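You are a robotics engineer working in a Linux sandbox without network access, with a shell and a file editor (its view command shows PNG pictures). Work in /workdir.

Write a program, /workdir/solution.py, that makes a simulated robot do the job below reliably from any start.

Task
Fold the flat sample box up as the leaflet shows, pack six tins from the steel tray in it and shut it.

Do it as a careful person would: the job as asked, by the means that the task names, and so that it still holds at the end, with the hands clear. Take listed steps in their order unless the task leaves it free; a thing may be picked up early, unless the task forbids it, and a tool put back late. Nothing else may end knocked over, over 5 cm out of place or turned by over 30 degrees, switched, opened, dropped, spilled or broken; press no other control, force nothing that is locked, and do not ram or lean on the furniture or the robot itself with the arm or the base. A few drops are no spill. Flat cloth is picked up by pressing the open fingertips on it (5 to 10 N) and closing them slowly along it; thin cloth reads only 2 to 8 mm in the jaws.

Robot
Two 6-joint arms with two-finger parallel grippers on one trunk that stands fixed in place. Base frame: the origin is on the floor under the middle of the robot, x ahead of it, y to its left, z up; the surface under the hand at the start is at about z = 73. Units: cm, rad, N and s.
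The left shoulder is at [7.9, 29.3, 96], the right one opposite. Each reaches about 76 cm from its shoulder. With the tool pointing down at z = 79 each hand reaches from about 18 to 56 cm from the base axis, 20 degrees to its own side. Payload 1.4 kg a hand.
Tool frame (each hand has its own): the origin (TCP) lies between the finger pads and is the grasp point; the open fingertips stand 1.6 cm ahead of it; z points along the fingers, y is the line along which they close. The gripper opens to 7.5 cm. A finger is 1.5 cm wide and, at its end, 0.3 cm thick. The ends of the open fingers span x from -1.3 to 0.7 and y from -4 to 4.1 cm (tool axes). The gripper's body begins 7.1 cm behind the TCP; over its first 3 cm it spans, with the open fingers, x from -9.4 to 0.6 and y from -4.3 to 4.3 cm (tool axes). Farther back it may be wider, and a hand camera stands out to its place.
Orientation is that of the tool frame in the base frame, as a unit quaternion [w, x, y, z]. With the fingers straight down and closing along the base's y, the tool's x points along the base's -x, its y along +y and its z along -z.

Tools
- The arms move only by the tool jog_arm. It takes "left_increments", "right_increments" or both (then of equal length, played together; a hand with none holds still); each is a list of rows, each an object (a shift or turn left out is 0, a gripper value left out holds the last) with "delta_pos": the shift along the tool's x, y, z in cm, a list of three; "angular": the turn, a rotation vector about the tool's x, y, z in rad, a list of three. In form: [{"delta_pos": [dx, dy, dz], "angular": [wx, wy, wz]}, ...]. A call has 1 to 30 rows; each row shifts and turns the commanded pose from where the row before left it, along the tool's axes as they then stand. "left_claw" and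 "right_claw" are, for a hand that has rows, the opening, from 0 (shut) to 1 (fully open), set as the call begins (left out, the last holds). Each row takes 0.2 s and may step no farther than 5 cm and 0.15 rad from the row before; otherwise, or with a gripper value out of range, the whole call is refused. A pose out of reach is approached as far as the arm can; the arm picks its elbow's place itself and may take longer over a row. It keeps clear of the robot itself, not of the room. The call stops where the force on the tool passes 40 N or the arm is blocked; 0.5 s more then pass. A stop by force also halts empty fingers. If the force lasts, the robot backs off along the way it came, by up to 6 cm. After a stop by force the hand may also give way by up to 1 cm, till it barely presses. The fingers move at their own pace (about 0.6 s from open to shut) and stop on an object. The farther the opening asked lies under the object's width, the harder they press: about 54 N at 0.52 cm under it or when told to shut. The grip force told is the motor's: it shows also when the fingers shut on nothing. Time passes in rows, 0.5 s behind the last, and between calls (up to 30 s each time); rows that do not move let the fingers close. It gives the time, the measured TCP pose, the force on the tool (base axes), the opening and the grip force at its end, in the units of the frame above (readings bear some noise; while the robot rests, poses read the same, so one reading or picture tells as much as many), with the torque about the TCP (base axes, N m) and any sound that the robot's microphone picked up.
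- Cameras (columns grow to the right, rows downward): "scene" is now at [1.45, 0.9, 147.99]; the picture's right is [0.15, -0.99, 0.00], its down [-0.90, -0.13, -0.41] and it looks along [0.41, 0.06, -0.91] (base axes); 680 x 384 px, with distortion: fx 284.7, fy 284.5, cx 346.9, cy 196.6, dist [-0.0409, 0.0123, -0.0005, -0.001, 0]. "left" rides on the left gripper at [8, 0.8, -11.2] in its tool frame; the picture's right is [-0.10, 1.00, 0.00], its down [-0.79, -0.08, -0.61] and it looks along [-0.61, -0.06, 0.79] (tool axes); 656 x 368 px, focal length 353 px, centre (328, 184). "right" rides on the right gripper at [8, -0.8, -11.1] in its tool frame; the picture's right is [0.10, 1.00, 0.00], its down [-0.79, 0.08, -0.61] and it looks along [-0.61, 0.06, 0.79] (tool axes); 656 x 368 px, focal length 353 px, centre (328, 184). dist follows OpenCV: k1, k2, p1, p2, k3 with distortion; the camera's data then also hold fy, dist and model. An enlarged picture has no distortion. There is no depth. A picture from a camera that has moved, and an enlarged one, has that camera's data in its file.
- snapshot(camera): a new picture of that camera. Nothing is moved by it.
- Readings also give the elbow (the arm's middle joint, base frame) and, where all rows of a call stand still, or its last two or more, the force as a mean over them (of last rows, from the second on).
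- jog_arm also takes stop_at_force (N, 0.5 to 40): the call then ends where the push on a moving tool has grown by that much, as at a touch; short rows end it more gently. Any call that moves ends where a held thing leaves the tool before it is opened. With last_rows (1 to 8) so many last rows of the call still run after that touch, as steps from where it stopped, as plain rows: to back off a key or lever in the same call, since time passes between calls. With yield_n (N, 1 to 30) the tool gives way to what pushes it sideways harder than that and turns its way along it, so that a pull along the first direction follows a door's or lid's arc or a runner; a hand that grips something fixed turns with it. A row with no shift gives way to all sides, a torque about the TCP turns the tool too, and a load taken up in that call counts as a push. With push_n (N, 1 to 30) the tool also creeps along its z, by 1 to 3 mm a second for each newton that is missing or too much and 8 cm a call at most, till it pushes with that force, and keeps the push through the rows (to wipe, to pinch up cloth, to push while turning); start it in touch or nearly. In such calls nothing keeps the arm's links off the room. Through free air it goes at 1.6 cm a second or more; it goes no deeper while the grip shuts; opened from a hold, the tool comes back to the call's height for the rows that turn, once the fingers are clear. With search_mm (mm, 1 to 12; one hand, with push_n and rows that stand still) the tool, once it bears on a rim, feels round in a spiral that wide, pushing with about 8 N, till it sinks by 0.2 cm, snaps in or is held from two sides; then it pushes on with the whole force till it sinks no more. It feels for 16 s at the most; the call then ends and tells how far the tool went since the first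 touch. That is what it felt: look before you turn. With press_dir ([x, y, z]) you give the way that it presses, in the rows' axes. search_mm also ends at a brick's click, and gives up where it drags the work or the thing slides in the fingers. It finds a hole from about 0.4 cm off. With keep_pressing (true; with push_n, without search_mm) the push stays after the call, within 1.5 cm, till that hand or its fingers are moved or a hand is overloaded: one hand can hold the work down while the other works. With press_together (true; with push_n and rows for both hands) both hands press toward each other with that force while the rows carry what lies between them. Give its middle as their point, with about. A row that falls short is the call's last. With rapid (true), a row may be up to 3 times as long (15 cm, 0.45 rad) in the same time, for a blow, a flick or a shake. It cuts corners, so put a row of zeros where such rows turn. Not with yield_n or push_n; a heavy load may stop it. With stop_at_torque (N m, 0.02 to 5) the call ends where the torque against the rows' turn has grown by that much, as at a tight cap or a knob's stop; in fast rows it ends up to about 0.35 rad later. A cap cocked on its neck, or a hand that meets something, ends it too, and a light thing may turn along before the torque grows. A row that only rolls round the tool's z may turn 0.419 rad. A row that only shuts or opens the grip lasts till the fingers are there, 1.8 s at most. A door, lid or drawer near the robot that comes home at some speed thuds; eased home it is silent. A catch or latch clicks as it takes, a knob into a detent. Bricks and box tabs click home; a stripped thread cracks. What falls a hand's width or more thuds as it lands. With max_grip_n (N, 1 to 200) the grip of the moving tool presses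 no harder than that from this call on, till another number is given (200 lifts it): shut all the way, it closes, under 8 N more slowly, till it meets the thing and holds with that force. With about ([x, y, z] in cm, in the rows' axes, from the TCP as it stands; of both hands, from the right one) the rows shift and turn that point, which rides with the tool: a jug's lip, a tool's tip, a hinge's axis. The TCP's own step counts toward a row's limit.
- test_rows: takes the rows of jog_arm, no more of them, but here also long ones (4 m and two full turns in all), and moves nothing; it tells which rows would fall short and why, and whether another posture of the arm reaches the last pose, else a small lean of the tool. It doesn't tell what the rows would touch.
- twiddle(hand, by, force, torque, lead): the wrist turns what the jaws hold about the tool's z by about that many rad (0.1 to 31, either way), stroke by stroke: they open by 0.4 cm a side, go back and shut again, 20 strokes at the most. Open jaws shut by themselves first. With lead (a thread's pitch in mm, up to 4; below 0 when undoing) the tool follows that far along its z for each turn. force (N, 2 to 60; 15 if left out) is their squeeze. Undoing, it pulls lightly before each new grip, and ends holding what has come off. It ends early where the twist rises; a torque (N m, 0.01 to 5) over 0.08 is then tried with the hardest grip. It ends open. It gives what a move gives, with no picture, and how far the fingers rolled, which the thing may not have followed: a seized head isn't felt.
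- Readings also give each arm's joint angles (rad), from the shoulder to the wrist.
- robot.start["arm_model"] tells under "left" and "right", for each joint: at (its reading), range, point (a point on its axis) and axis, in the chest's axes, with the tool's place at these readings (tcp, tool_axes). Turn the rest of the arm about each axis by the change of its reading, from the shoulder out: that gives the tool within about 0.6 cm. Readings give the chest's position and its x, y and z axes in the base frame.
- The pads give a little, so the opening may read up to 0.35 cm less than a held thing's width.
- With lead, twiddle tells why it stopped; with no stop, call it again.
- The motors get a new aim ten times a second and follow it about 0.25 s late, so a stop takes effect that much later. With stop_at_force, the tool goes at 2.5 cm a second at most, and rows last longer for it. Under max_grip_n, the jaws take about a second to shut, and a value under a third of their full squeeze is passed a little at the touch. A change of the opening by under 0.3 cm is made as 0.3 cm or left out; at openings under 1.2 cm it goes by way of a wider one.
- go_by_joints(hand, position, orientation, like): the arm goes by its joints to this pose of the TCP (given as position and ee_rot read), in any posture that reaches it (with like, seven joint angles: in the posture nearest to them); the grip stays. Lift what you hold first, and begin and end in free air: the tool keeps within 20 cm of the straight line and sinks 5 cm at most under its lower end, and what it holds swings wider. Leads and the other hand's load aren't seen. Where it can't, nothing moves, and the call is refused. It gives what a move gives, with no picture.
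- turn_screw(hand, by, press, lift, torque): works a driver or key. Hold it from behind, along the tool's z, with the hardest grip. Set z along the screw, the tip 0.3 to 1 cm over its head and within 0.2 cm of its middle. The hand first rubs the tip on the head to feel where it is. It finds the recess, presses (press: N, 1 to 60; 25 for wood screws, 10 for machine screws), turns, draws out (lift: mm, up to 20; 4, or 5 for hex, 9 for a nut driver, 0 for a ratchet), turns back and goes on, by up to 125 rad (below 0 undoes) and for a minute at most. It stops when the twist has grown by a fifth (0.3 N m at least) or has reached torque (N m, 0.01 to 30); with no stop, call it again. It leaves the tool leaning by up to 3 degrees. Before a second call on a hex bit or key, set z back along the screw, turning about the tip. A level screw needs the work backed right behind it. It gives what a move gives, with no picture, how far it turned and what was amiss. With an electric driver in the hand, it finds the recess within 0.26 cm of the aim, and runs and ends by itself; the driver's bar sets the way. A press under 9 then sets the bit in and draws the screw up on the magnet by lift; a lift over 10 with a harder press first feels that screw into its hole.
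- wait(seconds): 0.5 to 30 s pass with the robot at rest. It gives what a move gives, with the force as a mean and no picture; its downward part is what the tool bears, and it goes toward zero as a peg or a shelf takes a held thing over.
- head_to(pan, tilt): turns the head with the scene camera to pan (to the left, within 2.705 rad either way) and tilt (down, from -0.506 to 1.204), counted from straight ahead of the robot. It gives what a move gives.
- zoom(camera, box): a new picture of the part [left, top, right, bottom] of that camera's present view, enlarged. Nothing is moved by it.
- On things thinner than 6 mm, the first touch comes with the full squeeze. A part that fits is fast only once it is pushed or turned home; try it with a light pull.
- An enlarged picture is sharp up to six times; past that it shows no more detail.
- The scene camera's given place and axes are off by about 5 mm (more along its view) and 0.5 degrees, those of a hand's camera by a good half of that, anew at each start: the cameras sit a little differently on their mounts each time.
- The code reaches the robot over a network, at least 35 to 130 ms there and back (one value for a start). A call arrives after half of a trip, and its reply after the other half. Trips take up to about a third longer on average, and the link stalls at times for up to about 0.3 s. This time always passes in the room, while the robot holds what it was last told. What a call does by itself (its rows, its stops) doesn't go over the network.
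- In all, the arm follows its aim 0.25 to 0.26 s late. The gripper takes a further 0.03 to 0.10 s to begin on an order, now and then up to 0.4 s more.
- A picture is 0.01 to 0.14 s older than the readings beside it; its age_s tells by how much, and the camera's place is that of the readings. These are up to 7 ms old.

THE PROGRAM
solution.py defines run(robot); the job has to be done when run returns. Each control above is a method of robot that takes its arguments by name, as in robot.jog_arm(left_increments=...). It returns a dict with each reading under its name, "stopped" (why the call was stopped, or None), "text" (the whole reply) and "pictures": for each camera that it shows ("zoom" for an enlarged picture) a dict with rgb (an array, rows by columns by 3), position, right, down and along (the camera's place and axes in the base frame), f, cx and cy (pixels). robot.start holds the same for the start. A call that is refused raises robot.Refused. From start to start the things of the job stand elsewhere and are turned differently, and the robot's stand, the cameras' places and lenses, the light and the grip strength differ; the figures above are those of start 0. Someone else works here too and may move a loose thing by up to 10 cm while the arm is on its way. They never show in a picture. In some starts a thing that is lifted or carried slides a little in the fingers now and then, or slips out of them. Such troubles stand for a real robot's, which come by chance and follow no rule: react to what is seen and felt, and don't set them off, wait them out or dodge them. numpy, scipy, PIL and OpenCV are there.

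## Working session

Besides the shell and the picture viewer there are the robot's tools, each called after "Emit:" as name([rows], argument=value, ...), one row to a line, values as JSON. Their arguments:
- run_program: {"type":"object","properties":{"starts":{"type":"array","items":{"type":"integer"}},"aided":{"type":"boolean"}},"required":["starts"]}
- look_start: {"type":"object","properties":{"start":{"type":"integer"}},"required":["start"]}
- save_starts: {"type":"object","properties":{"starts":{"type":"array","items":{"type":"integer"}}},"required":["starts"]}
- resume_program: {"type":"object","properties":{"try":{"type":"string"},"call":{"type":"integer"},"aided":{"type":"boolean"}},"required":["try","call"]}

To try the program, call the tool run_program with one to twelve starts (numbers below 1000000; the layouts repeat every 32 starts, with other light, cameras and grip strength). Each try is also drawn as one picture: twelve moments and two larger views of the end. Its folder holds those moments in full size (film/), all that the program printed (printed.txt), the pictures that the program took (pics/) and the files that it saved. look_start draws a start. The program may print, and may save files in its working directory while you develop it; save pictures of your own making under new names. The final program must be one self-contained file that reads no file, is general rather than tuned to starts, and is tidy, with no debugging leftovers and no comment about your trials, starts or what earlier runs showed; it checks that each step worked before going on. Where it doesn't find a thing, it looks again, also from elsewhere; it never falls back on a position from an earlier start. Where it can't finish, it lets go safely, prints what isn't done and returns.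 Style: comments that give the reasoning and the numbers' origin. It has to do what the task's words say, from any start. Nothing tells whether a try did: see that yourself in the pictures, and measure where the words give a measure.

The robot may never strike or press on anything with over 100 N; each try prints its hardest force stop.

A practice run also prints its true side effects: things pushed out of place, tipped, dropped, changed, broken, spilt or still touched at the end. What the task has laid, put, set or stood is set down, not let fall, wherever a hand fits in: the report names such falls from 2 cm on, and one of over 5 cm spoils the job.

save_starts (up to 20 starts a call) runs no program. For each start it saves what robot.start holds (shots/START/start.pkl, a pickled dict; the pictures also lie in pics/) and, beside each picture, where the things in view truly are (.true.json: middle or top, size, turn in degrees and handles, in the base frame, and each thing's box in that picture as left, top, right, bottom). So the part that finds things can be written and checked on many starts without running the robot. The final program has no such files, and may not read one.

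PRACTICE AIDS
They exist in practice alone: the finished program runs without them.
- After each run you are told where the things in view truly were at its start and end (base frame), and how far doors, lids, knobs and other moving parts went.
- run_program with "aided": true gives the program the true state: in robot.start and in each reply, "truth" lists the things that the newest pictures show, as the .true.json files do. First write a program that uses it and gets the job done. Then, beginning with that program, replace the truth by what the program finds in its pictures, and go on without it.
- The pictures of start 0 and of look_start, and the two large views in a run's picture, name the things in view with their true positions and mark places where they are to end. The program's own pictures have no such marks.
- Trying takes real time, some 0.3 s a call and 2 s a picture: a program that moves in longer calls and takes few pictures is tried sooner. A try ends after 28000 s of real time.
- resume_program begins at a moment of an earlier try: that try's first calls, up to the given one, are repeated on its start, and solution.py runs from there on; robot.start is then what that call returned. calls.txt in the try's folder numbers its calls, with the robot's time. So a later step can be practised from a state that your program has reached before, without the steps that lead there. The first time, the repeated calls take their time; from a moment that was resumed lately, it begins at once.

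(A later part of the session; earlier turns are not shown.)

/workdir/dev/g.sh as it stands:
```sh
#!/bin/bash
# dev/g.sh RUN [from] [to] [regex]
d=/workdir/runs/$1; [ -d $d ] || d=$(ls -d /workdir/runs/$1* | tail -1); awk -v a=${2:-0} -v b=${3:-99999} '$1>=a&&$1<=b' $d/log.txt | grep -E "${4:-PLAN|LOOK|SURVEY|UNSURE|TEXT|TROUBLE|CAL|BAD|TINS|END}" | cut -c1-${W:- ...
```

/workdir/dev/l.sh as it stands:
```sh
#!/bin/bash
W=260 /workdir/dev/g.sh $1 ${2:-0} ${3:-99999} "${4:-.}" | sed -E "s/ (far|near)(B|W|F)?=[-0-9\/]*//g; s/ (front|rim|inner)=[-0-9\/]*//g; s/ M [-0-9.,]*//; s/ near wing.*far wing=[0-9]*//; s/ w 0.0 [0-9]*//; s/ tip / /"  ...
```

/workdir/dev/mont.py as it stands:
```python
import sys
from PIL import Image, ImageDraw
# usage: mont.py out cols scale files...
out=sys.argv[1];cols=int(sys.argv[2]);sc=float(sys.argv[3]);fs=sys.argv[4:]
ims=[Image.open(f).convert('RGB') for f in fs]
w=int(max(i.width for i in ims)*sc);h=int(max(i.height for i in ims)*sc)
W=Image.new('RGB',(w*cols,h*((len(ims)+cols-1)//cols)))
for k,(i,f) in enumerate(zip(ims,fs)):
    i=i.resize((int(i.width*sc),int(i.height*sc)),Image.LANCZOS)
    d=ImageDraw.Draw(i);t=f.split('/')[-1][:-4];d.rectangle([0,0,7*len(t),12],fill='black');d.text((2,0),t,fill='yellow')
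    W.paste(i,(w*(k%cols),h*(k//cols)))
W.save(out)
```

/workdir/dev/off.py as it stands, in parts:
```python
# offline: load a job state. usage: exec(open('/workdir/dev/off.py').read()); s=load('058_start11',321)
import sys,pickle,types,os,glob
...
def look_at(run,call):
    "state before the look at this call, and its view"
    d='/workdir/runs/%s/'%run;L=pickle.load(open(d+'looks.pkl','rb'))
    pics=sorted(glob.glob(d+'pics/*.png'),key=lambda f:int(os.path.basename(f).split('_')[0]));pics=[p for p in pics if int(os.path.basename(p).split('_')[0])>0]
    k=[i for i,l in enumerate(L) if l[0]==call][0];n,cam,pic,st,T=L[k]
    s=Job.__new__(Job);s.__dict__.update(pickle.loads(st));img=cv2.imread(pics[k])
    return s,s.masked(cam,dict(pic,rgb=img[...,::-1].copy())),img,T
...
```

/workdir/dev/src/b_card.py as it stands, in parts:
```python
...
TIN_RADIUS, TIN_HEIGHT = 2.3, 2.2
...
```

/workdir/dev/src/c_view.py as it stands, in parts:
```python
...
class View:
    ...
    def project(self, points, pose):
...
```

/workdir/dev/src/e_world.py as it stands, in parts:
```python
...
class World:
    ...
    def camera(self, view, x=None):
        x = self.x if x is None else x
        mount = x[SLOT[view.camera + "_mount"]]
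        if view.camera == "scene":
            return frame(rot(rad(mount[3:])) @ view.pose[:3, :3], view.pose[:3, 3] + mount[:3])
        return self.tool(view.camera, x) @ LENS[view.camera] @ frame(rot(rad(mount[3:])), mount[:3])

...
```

View /tmp/ends.png

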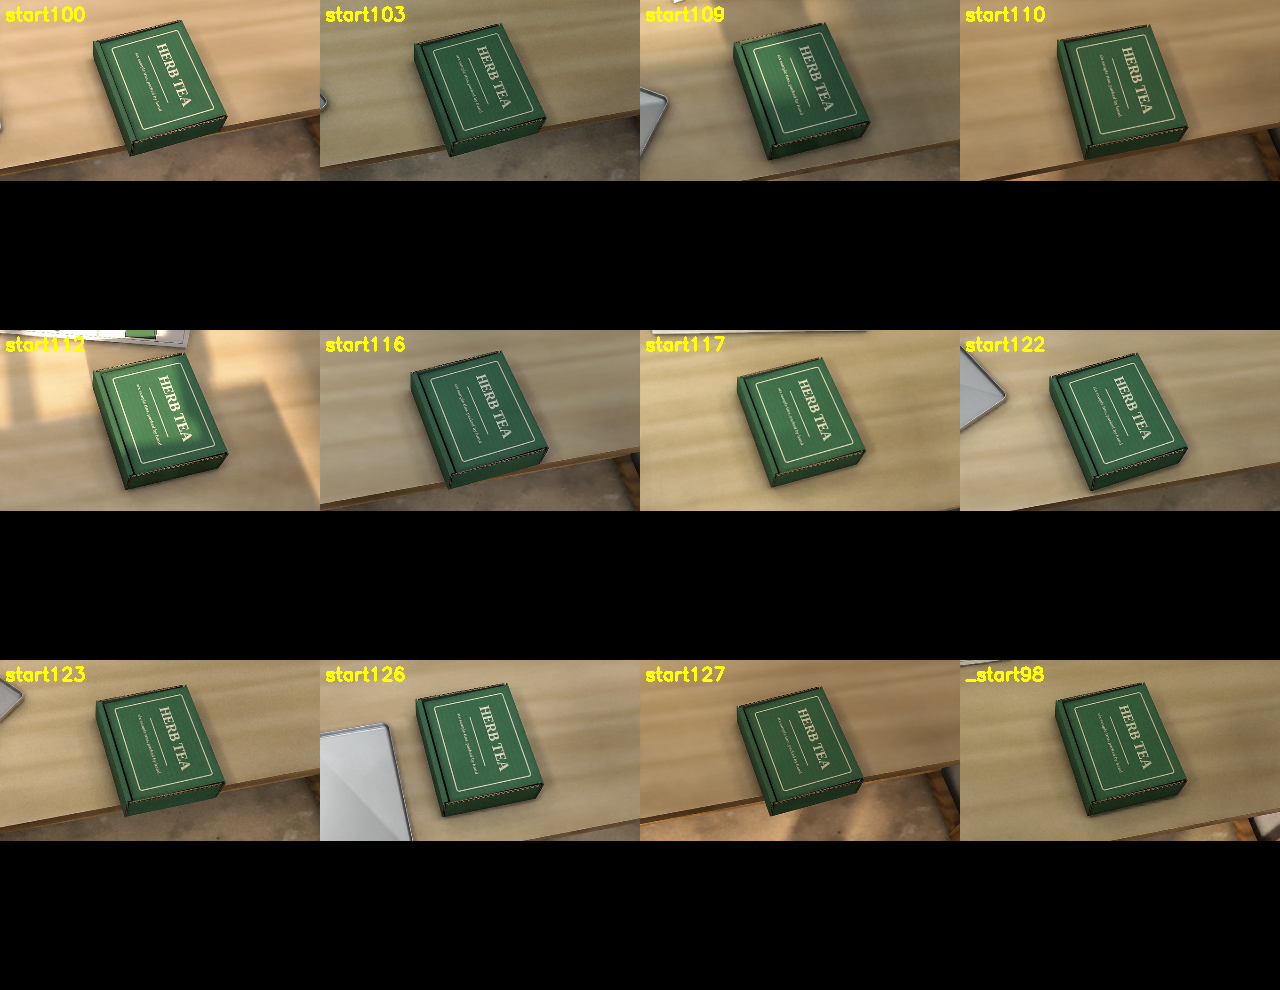

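```bash
cd /workdir; cat dev/src/i_tins.py
```

```text
# ---------------------------------------------------------------- the tins
TIN_OPEN, TIN_LOOSE = 6.6, 5.1  # the opening to take a tin, and to let it go among others
OVER_TINS, OVER_TRAY, OVER_WALLS = 3.6, 5.0, 6.4  # how high a tin is carried, and from where it is looked at


def common_grip(picks, places):
    """The best hand and tilt that are good both to take a tin and to set it down: (merit, (hand, tilt))."""
    return max(((picks[key][0] + places[key][0], key) for key in picks if key in places), default=(-9, None))


def upright(grips):
    """The grips that are tilted least; steeper ones set a tin down a centimetre off its spot."""
    most = max(15, min(abs(tilt) for _, tilt in grips))
    return {key: grip for key, grip in grips.items() if abs(key[1]) <= most}


class Packer(Hands):
    def tin_grips(self, box, middle, opening, rise):
        """For each hand and tilt about the jaws' line, the best way round to hold a tin here: {(hand, tilt): (merit, pose)}."""
        sprung = {name: self.angle(name) - 12 for name in ("near back ear", "far back ear")}  # they give that much and come back
        stages, grips = [Stage(opening, self.folded(box, **sprung), ("table", "floor"))] * 3, {}
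        for tilt in (0, 15, -15, 28, -28, 40, -40):
            turns = np.array([jaw_turn(rot(Z * yaw) @ X, 0, 1, tilt) for yaw in rad(np.arange(0, 360, 10))])
            down = frames_of(turns, middle + (0.3 + abs(tilt) / 200) * Z - turns @ TIN_GRIP)
            poses = np.stack([frame(p=height * Z) @ down for height in (rise, rise / 2, 0)], 1)
            for hand in HANDS:
                # A stretched arm is less true. A negative tilt lowers the camera, which then sees the lid at a slant.
                bend = self.room.reach(hand, poses)[0][..., 2].min(1) - FOREARM_BEND
                cost = np.where(bend > 0.55, 1.5 * np.maximum(0.8 - bend, 0), np.inf) + max(tilt / 100, -tilt / 60)
                found = self.choose(hand, poses, stages, cost)
                if found:
                    grips[hand, tilt] = found[0], down[found[1]]
        return grips

    def in_box(self, tin):
        return NET["floor"].outside(apply(inverse(self.world.box()), tin)) < 0

    def plan_spots(self, box):
        """The free spots, each with the grips that are good there whichever others are filled; None if one is out of reach."""
        room, places = self.room, []
        packed, loose = room.packed, room.loose
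        spots = np.delete(SPOTS, linear_sum_assignment(cdist(np.reshape(packed, (-1, 3)), SPOTS))[1], 0)
        room.loose = [tin for tin in loose if not self.in_box(tin)]
        for k, spot in enumerate(spots):
            room.packed = [*packed, *np.delete(spots, k, 0)]
            places.append(self.tin_grips(box, apply(box, spot), TIN_LOOSE, OVER_WALLS) if all(places) else {})
        room.packed, room.loose = packed, loose
        return all(places) and list(zip(spots, places))

    def tins_near(self, view, middle, reach, rises=(0,)):
        """The tins that a hand's view shows at about this place, nearest first.

        The arm's errors may put their lids higher by these rises (mostly under 0.4 cm); at the right one they look their true size.
        """
        def search(rise):
            return find_tins(view, self.world.camera(view), middle[2] + rise + TIN_HEIGHT / 2, middle[:2] - reach - 3, [2 * reach + 6] * 2, 0.1)

        weights = [np.exp(max([0] + [score for _, score in search(rise)]) / 0.04 - (rise / 0.4) ** 2 / 2) for rise in rises]
        found = search(np.average(rises, weights=weights))
        return sorted((at for at, score in found if score > CLEAR_LID), key=lambda at: np.linalg.norm(at - middle))

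    def opening_for(self, tin):
        return TIN_LOOSE + 0.4 if self.in_box(tin) else TIN_OPEN

    def pick_grips(self, box, tin):
        """The grips to take a tin with. For one that stands badly in the box, the fingers may have to brush the card."""
        for self.room.leniency in (0, 0.5, 1):
            grips = self.tin_grips(box, tin, self.opening_for(tin), OVER_TRAY)
            if grips:
                break
        self.room.leniency = 0
        return grips

    def take_tin(self, tin, hand, pick):
        """Gives the tin's middle in the tool frame."""
        self.park(OTHER[hand])
        self.travel(hand, shifted(pick, OVER_TRAY * Z), self.opening_for(tin))
        seen = self.tins_near(self.snap(hand), tin, 8, (-0.4, 0, 0.4, 0.8, 1.2))
        # The arm's errors shift all tins alike. One that someone has moved may now stand too close to another.
        shifts = [at - other for at in seen[1:] for other in self.room.loose if other is not tin and np.linalg.norm(at - other) < 2.5]
        allowed = (0.9 if shifts else 2.2) + 0.4 * self.setbacks
        if not seen or np.linalg.norm(seen[0] - tin - np.median(shifts or [0], 0)) > min(allowed, 3):
            raise Trouble("a tin is not where it was")
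        pick = shifted(pick, seen[0] - tin)
        self.move(hand, shifted(pick, OVER_TINS * Z), speed=8)
        self.steer({hand: pick})
        if self.force(hand)[2] > 12:
            raise Trouble("a finger came down on something")
        self.set_jaws(hand, 0, 45, rows=5)
        inside = apply(inverse(self.world.tool(hand)), seen[0]) * [1, 0, 1]
        self.room.loose = [other for other in self.room.loose if other is not tin]
        self.carrying[hand] = pick
        lifted = shifted(self.world.tool(hand), OVER_TINS * Z)
        self.move(hand, lifted, speed=8)
        self.steer({hand: lifted})  # a stretched arm rests a centimetre low, where the tin would sweep the others along
        self.feel_tin(hand)
        return inside

    def feel_tin(self, hand):
        if not -0.7 < self.world.opening[hand] - 2 * TIN_RADIUS < 0.4:
            del self.carrying[hand]
            raise Trouble("the tin is not in the jaws")

    def carry(self, hand, goal):
        """Take a tin to a pose above the box, level, and no higher than it must go."""
        frames, start = self.world.frames(), self.here(hand)
        poses = np.array([between(start, goal, share) for share in np.linspace(0, 1, 17)])
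        tins = poses[:, :3, 3] + poses[:, :3, :3] @ TIN_GRIP
        near_box = NET["floor"].outside(apply(inverse(frames["floor"]), tins)) < 6.5
        poses[:, 2, 3] = np.where(np.maximum.accumulate(near_box), goal[2, 3], start[2, 3])
        stages = [Stage(2 * TIN_RADIUS, frames, other=self.balls(OTHER[hand]))] * len(poses)
        if self.room.spare(hand, poses[None], stages)[0] > 0:
            self.move(hand, poses, speed=16)
        else:
            inward = unit((arm_base(hand) - start[:3, 3]) * [1, 1, 0])
            ends = [shifted(start, (OVER_WALLS - OVER_TINS) * Z + share * inward) for share in (0, 1.5, 3)]
            self.move(hand, max(ends, key=lambda end: min(self.room.reach(hand, end)[1], 0.1)))
            self.travel(hand, goal)
        self.feel_tin(hand)

    def note_packed(self, view):
        """Correct the places of the packed tins that this view shows."""
        box = self.world.box()
        for at in apply(inverse(box), np.reshape(self.tins_near(view, apply(box, SPOTS.mean(0)), 9), (-1, 3))):
            for k, middle in enumerate(self.room.packed):
                if np.linalg.norm(at - middle) < 1.5:
                    self.room.packed[k] = at

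    def set_tin(self, hand, inside, spot, place):
        self.carry(hand, shifted(self.world.box() @ place, OVER_WALLS * Z))
        self.note_packed(self.check(hand))
        for other in self.room.packed:  # give way to a neighbour that stands off its spot
            spot = spot + unit(spot - other) * np.clip(2 * TIN_RADIUS + 0.7 - np.linalg.norm(spot - other), 0, 0.4)
        down = self.world.box() @ shifted(place, spot - apply(place, inside))
        self.move(hand, [shifted(down, OVER_WALLS * Z), shifted(down, OVER_TINS * Z)], speed=8)
        self.steer({hand: shifted(down, 0.8 * Z)})
        if self.force(hand)[2] > 12:
            raise Trouble("the tin came down on something")
        self.steer({hand: shifted(down, -0.2 * Z)}, speed=5)
        self.feel_tin(hand)
        self.room.packed.append(apply(inverse(self.world.box()) @ self.world.tool(hand), inside) * [1, 1, 0] + spot * Z)
        self.set_jaws(hand, TIN_LOOSE, rows=2)
        del self.carrying[hand]
        self.move(hand, shifted(down, OVER_WALLS * Z), speed=12)

    def put_down(self, hand):
        """Set a tin down outside the box: where it was taken, unless another place has been chosen."""
        pose, here = self.carrying[hand], self.here(hand)
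        above = shifted(pose, OVER_TRAY * Z)
        high = max(above[2, 3], here[2, 3], TABLE_Z + OVER_WALLS + 2 if self.in_box(here[:3, 3]) else 0)
        self.move(hand, [shifted(here, (high - here[2, 3]) * Z), shifted(above, (high - above[2, 3]) * Z), shifted(pose, 0.8 * Z)])
        self.steer({hand: shifted(pose, -0.2 * Z)}, speed=5)
        self.set_jaws(hand, TIN_LOOSE + 0.5)
        del self.carrying[hand]
        self.move(hand, above)

    def pass_on(self, tin, picks, places):
        """One hand sets a tin down for the other, if that can then pack it upright. Gives its middle and the grips there."""
        room, outline = self.room, place_cuts(self.world.frames(), slice(None))[0]
        grid = np.array([[x, y, TABLE_Z + TIN_HEIGHT / 2] for x in room.edge + np.arange(6, 27, 3) for y in range(-15, 16, 3)])
        free = [at for at in grid if min(cdist([at], outline).min(), *(slab.distance(at) for slab in room.obstacles())) > 6 and not self.in_box(at)]
        free += [at for at in ([] if room.tray is None else apply(room.tray, TRAY_SLOTS)) if cdist([at], room.loose).min() > 6]
        for middle in sorted(free, key=lambda at: np.hypot(at[0] - 38, at[1]))[:16]:  # both arms work easily about there
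            grips = self.tin_grips(self.world.box(), middle, TIN_OPEN, OVER_TRAY)
            key = common_grip(picks, grips)[1]
            if key and common_grip(grips, upright(places))[1]:
                hand = key[0]
                self.take_tin(tin, hand, picks[key][1])
                self.carry(hand, shifted(grips[key][1], OVER_TRAY * Z))
                self.carrying[hand] = grips[key][1]
                self.put_down(hand)
                self.room.loose.append(middle)
                return middle, grips
        return tin, picks

    def pack(self):
        """Carry the loose tins to the free spots, first any that stands badly in the box, and count them again."""
        self.survey()
        spots = self.arrange(self.plan_spots)
        box, packed = self.world.box(), len(self.room.packed)
        tins = [(tin, self.pick_grips(box, tin)) for tin in self.room.loose]
        tins = sorted((entry for entry in tins if entry[1]), key=lambda entry: not self.in_box(entry[0]))
        if not tins:
            raise Trouble("no loose tin is within reach")
        merits = [[common_grip(picks, upright(places))[0] for _, places in spots] for _, picks in tins]
        for n, k in zip(*linear_sum_assignment(merits, maximize=True)):
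            (tin, picks), (spot, places) = tins[n], spots[k]
            if not common_grip(picks, upright(places))[1]:
                tin, picks = self.pass_on(tin, picks, places)
            key = common_grip(picks, upright(places))[1] or common_grip(picks, places)[1]
            if key:
                self.set_tin(key[0], self.take_tin(tin, key[0], picks[key][1]), spot, inverse(box) @ places[key][1])
                self.setbacks = 0
        if len(self.room.packed) == packed:  # no hand reaches both a tin and a spot, so the box has to come nearer
            self.shift_box(lambda box: any(common_grip(picks, places)[1] for _, places in self.plan_spots(box) or () for _, picks in tins), 100)
        self.survey()
```

```bash
cd /workdir; ls; grep -il "leaflet" -r dev/*.py dev/*.txt dev/*.md 2>/dev/null | head; ls runs | head -20; ls runs/001*/pics | head -20; ls *.png dev/*.png 2>/dev/null | head -40
```

```text
dev
pics
runs
shots
solution.py
start0
dev/lab.py
dev/plan3.py
dev/plan5.py
dev/plan6.py
dev/plan7.py
dev/plan8.py
003_start3
004_start3
005_start3
006_start16
007_start15
008_start15
009_start15
010_start15
011_start21
012_start3
013_start15
013_start22
013_start8
014_start3
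015_start3
016_start3
017_start3
018_start3
019_start3
020_start3
dev/o.pngls: cannot access 'runs/001*/pics': No such file or directory
```

```bash
cd /workdir; for x in "074_start98 620 665" "074_start100 545 580" "074_start122 590 700" "074_start109 580 620"; do set -- $x; echo == $1; dev/l.sh $1 $2 $3 'PLAN|SEEN|TINS|TROUBLE|TAKEN|SET|TEXT|STEP'; done
```

```text
== 074_start98
623 STEP folding the flap in t=843 real=1528
623 PLAN flap right along -3 flip -1 skew 0 back 3.0 top 104
636 STEP pressing the far back ear home t=861 real=1559
636 PLAN right m0.9 z 0.0,0.3,-0.9 | at -4,7,7 z 0.2,-0.4,-0.9
654 STEP pressing the near back ear home t=889 real=1601
654 PLAN right m0.8 z 0.0,0.3,-0.9 | at 3,8,7 z -0.0,-0.7,-0.7
== 074_start100
551 STEP pressing the far back ear home t=805 real=1518
551 PLAN right m0.9 z 0.0,0.3,-0.9 | at -3,8,7 z 0.4,-0.3,-0.9
569 STEP pressing the near back ear home t=836 real=1574
569 PLAN right m0.8 z 0.0,0.3,-0.9 | at 3,8,7 z -0.1,-0.7,-0.7
== 074_start122
610 STEP pressing the near back ear home t=826 real=1506
610 PLAN right m0.8 z -0.0,0.3,-0.9 | at 3,8,7 z -0.0,-0.7,-0.7
630 STEP packing the tins t=854 real=1553
636 TINS 6 edge 29.8 tray 57,8,28 stand ['66,-63,94,-16'] loose 6 packed []
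636 PLAN 6,-3:r 0,-3:r -6,-3:r 6,3:r 0,3:r -6,3:r
636 PLAN take right 52.0,1.2,74.5 z 0.47,-0.00,-0.88 y 0.00,1.00,0.00
638 SEEN 8 ['0.10,-0.22,0.20', '-3.21,6.67,0.20']
643 TAKEN -0.06,0.00,1.32
643 PLAN set right 5.5,-3.3,1.4 z 0.46,0.07,-0.88 y -0.14,0.99,-0.00
645 SEEN 9 []
650 SET 5.50,-3.38,1.40
650 PLAN take left 65.5,8.4,74.5 z 0.56,-0.32,-0.77 y 0.50,0.87,0.00
653 SEEN 8 ['0.86,-1.22,0.04', '-5.60,-4.90,0.04']
658 TAKEN 0.22,0.00,1.35
663 PLAN take right 38.8,0.0,74.1 z 0.00,0.00,-1.00 y -0.98,-0.17,0.00
666 SEEN 8 ['-0.59,-0.21,0.14']
671 TAKEN -0.29,-0.00,1.25
671 PLAN set right 0.0,-3.3,1.4 z 0.00,-0.00,-1.00 y 0.03,1.00,-0.00
673 SEEN 9 []
678 SET -0.00,-3.28,1.40
678 PLAN take left 58.7,4.8,74.5 z 0.41,-0.23,-0.88 y 0.50,0.87,0.00
681 SEEN 8 ['-4.11,-3.33,-0.17']
681 TROUBLE a tin is not where it was ['pack', 'pass_on', 'take_tin']
687 TINS 6 edge 29.8 tray 57,8,28 stand ['66,-63,94,-16'] loose 4 packed ['0.1,-3.2', '5.1,-2.8']
687 STEP packing the tins t=945 real=1680
690 TINS 6 edge 29.8 tray 57,8,28 stand ['66,-63,94,-16'] loose 4 packed ['5.1,-2.8', '0.1,-3.2']
690 PLAN slide right at -10,0,4 z 0.0,0.0,-1.0 | at -10,0,8 z 0.0,0.0,-1.0 to 41.0,-21.0,6.0
== 074_start109
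581 TINS 6 edge 29.0 tray 45,11,56 stand ['66,-56,95,-6'] loose 6 packed []
581 PLAN 6,-3:r 0,-3:r -6,-3:r 6,3:r 0,3:r -6,3:r
581 PLAN take left 52.8,15.5,74.5 z 0.00,0.00,-1.00 y -0.98,-0.17,0.00
583 SEEN 8 ['0.51,-0.56,-0.07']
588 TAKEN -0.36,0.00,0.87
593 PLAN take right 38.0,-6.0,74.1 z 0.00,0.00,-1.00 y 0.00,1.00,0.00
597 SEEN 8 ['-0.15,0.40,0.09']
602 TAKEN -0.38,0.00,1.24
602 PLAN set right 0.0,2.6,1.4 z -0.00,-0.00,-1.00 y 0.26,0.97,-0.00
604 SEEN 9 []
609 SET 0.06,2.56,1.40
609 PLAN take right 48.5,9.2,74.5 z 0.44,0.16,-0.88 y -0.34,0.94,0.00
611 SEEN 8 ['-0.03,-0.11,0.18']
616 TAKEN -0.12,0.00,1.08
616 PLAN set right 5.5,-3.3,1.4 z 0.47,-0.04,-0.88 y 0.09,1.00,-0.00
618 SEEN 9 []
```

```bash
cd /workdir; ls pics shots | head -30
```

```text
pics:

shots:
0
1
10
11
12
13
14
15
16
17
18
19
2
20
21
22
23
24
25
26
27
28
29
3
30
31
4
```

```bash
cd /workdir; cat > dev/t.py <<'E'
exec(open('/workdir/dev/off.py').read())
ims=[]
for run,call in (('074_start122',681),('074_start122',772),('074_start100',638),('074_start98',723)):
    s,view,img,T=look_at(run,call)
    for t in s.room.loose:
        p=view.project(np.array([t+TIN_HEIGHT/2*Z]),s.world.camera(view))[0];cv2.circle(img,tuple(map(int,p)),4,(0,0,255),-1)
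    cv2.putText(img,'%s %d'%(run,call),(5,20),0,0.6,(0,255,255),2);ims.append(img)
cv2.imwrite('/tmp/o.png',np.vstack([np.hstack(ims[:2]),np.hstack(ims[2:])]))
E
python3 dev/t.py; for x in "074_start98 715 735" "074_start100 630 650" "074_start122 765 780" "074_start109 670 695"; do set -- $x; echo == $1; dev/l.sh $1 $2 $3 'PLAN|SEEN|TINS|TROUBLE|TAKEN|SET|TEXT|STEP'; done
```

```text
== 074_start98
715 TAKEN -0.25,-0.00,1.24
720 PLAN take right 36.5,0.0,74.1 z 0.00,0.00,-1.00 y -0.98,-0.17,0.00
723 SEEN 8 ['-0.55,6.30,0.09']
723 TROUBLE a tin is not where it was ['pack', 'take_tin']
730 TINS 6 edge 24.5 tray 44,30,46 stand ['62,-49,93,5'] loose 5 packed ['5.0,-3.1']
730 STEP packing the tins t=1009 real=1781
733 TINS 6 edge 24.5 tray 44,30,46 stand ['62,-49,93,5'] loose 5 packed ['5.0,-3.1']
733 PLAN 0,-3:r -6,-3:r 6,3:r 0,3:r -6,3:r
733 PLAN take right 35.6,7.7,74.1 z 0.00,0.00,-1.00 y -0.34,-0.94,0.00
== 074_start100
630 SEEN 9 []
635 SET -0.09,-3.31,1.40
635 PLAN take left 43.9,17.5,74.5 z 0.00,0.00,-1.00 y -0.34,0.94,0.00
638 SEEN 8 ['0.11,-4.61,-0.05', '7.91,0.06,-0.05']
638 TROUBLE a tin is not where it was ['pack', 'pass_on', 'take_tin']
644 TINS 6 edge 35.0 tray 48,18,95 stand ['74,-49,97,1'] loose 4 packed ['5.3,-3.1', '-0.4,-3.2']
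644 STEP packing the tins t=955 real=1763
647 TINS 6 edge 35.0 tray 48,18,95 stand ['74,-49,97,1'] loose 4 packed ['5.3,-3.1', '-0.4,-3.2']
647 PLAN -6,-3:r 6,3:r 0,3:r -6,3:r
647 PLAN take left 43.7,12.2,74.5 z 0.00,0.00,-1.00 y -0.34,0.94,0.00
649 SEEN 8 ['0.42,-0.48,0.02', '8.29,5.27,0.02']
== 074_start122
769 PLAN take right 38.8,0.0,74.1 z 0.00,0.00,-1.00 y -1.00,0.00,0.00
772 SEEN 8 ['-0.05,-2.68,0.03']
772 TROUBLE a tin is not where it was ['pack', 'take_tin']
779 TINS 6 edge 29.5 tray 57,8,28 stand ['66,-63,95,-17'] loose 2 packed ['5.1,-2.6', '5.4,2.8', '-0.0,-3.2', '-5.8,-3.3']
779 STEP packing the tins t=1118 real=1980
== 074_start109
670 SEEN 8 ['0.85,0.20,-0.29']
675 TAKEN 0.11,-0.00,1.36
675 PLAN set right 5.5,2.6,1.4 z 0.47,0.04,-0.88 y -0.08,1.00,-0.00
677 SEEN 9 ['5.57,-2.19,0.00']
681 TEXT ["right hand out of reach, approached as far as the arm can: row 1 (row 1: the arm can't take that pose from this posture; short by 0.0 cm an
681 TROUBLE a pose was out of reach ['pack', 'set_tin', 'set_jaws', 'play']
690 TINS 6 edge 29.0 tray 45,11,56 stand ['66,-56,95,-6'] loose 1 packed ['-5.6,2.5', '4.9,-2.8', '0.5,2.8', '5.2,2.7', '-0.2,-3.1']
690 STEP packing the tins t=1062 real=1823
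693 TINS 6 edge 29.0 tray 45,11,56 stand ['66,-56,95,-6'] loose 1 packed ['4.9,-2.8', '-5.6,2.6', '0.5,2.8', '5.2,2.7', '-0.2,-3.1']
693 PLAN -6,-3:r
693 PLAN take right 44.1,2.9,74.5 z 0.00,0.00,-1.00 y 0.94,0.34,0.00
```

View /tmp/o.png

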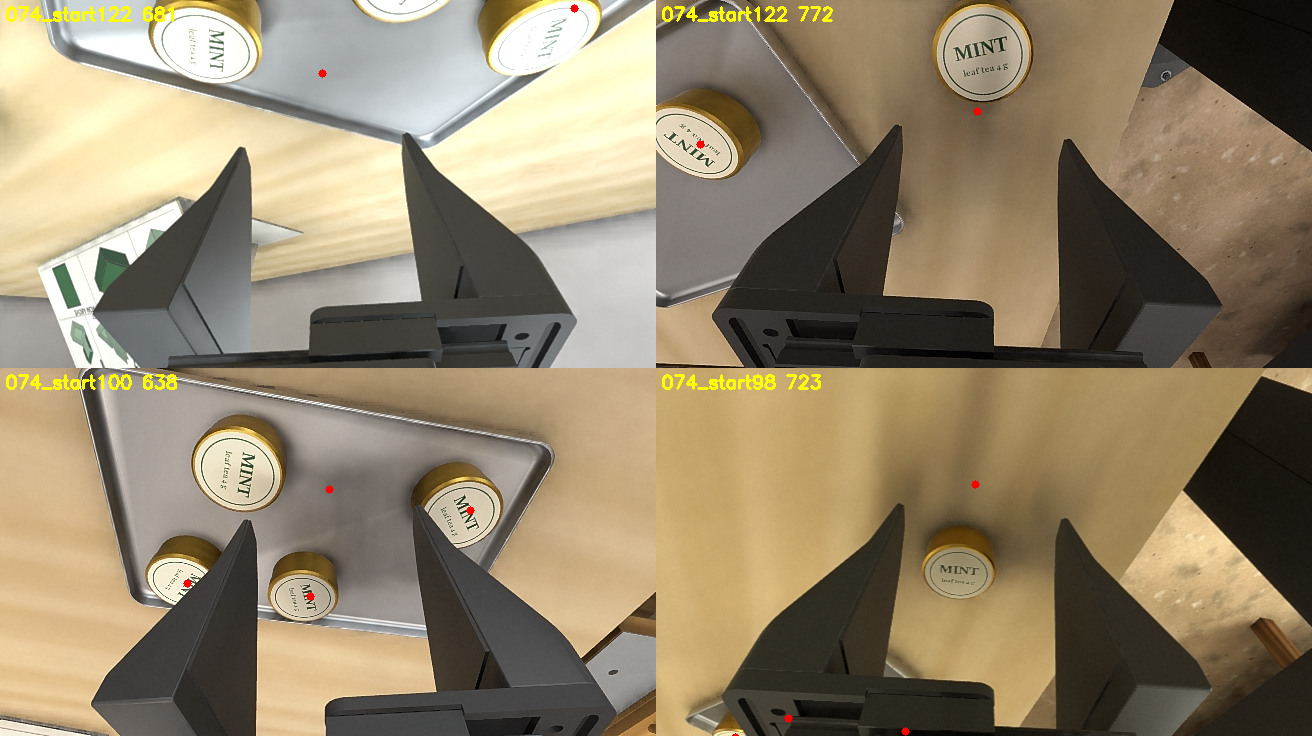

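```bash
cd /workdir; ls runs/003_start3 runs/003_start3/pics | head -30; ls start0 start0/pics; ls /tmp/*.png | head -30; python3 - <<'E'
import cv2,numpy as np
im=cv2.imread('/workdir/runs/074_start126/film/11_1187s.png');print(im.shape)
E
```

```text
runs/003_start3:
calls.txt
film
film.png
pics
printed.txt
solution.py

runs/003_start3/pics:
000_left.json
000_left.png
000_right.json
000_right.png
000_scene.json
000_scene.png
005_scene.json
005_scene.png
006_zoom.json
006_zoom.png
007_zoom.json
007_zoom.png
008_zoom.json
008_zoom.png
009_zoom.json
009_zoom.png
010_zoom.json
010_zoom.png
011_zoom.json
011_zoom.png
012_zoom.json
start0:
pics

start0/pics:
000_left.json
000_left.png
000_right.json
000_right.png
000_scene.json
000_scene.png
/tmp/a.png
/tmp/b.png
/tmp/c.png
/tmp/d.png
/tmp/ends.png
/tmp/m.png
/tmp/m0.png
/tmp/m1.png
/tmp/o.png
/tmp/rect.png
/tmp/v.png
(400, 640, 3)
```

```bash
cd /workdir; python3 dev/mont.py /tmp/m.png 3 0.6 runs/003_start3/pics/00[5-9]_*.png runs/003_start3/pics/01[0-3]_*.png; ls runs/003_start3/pics | wc -l
```

```text
30
```

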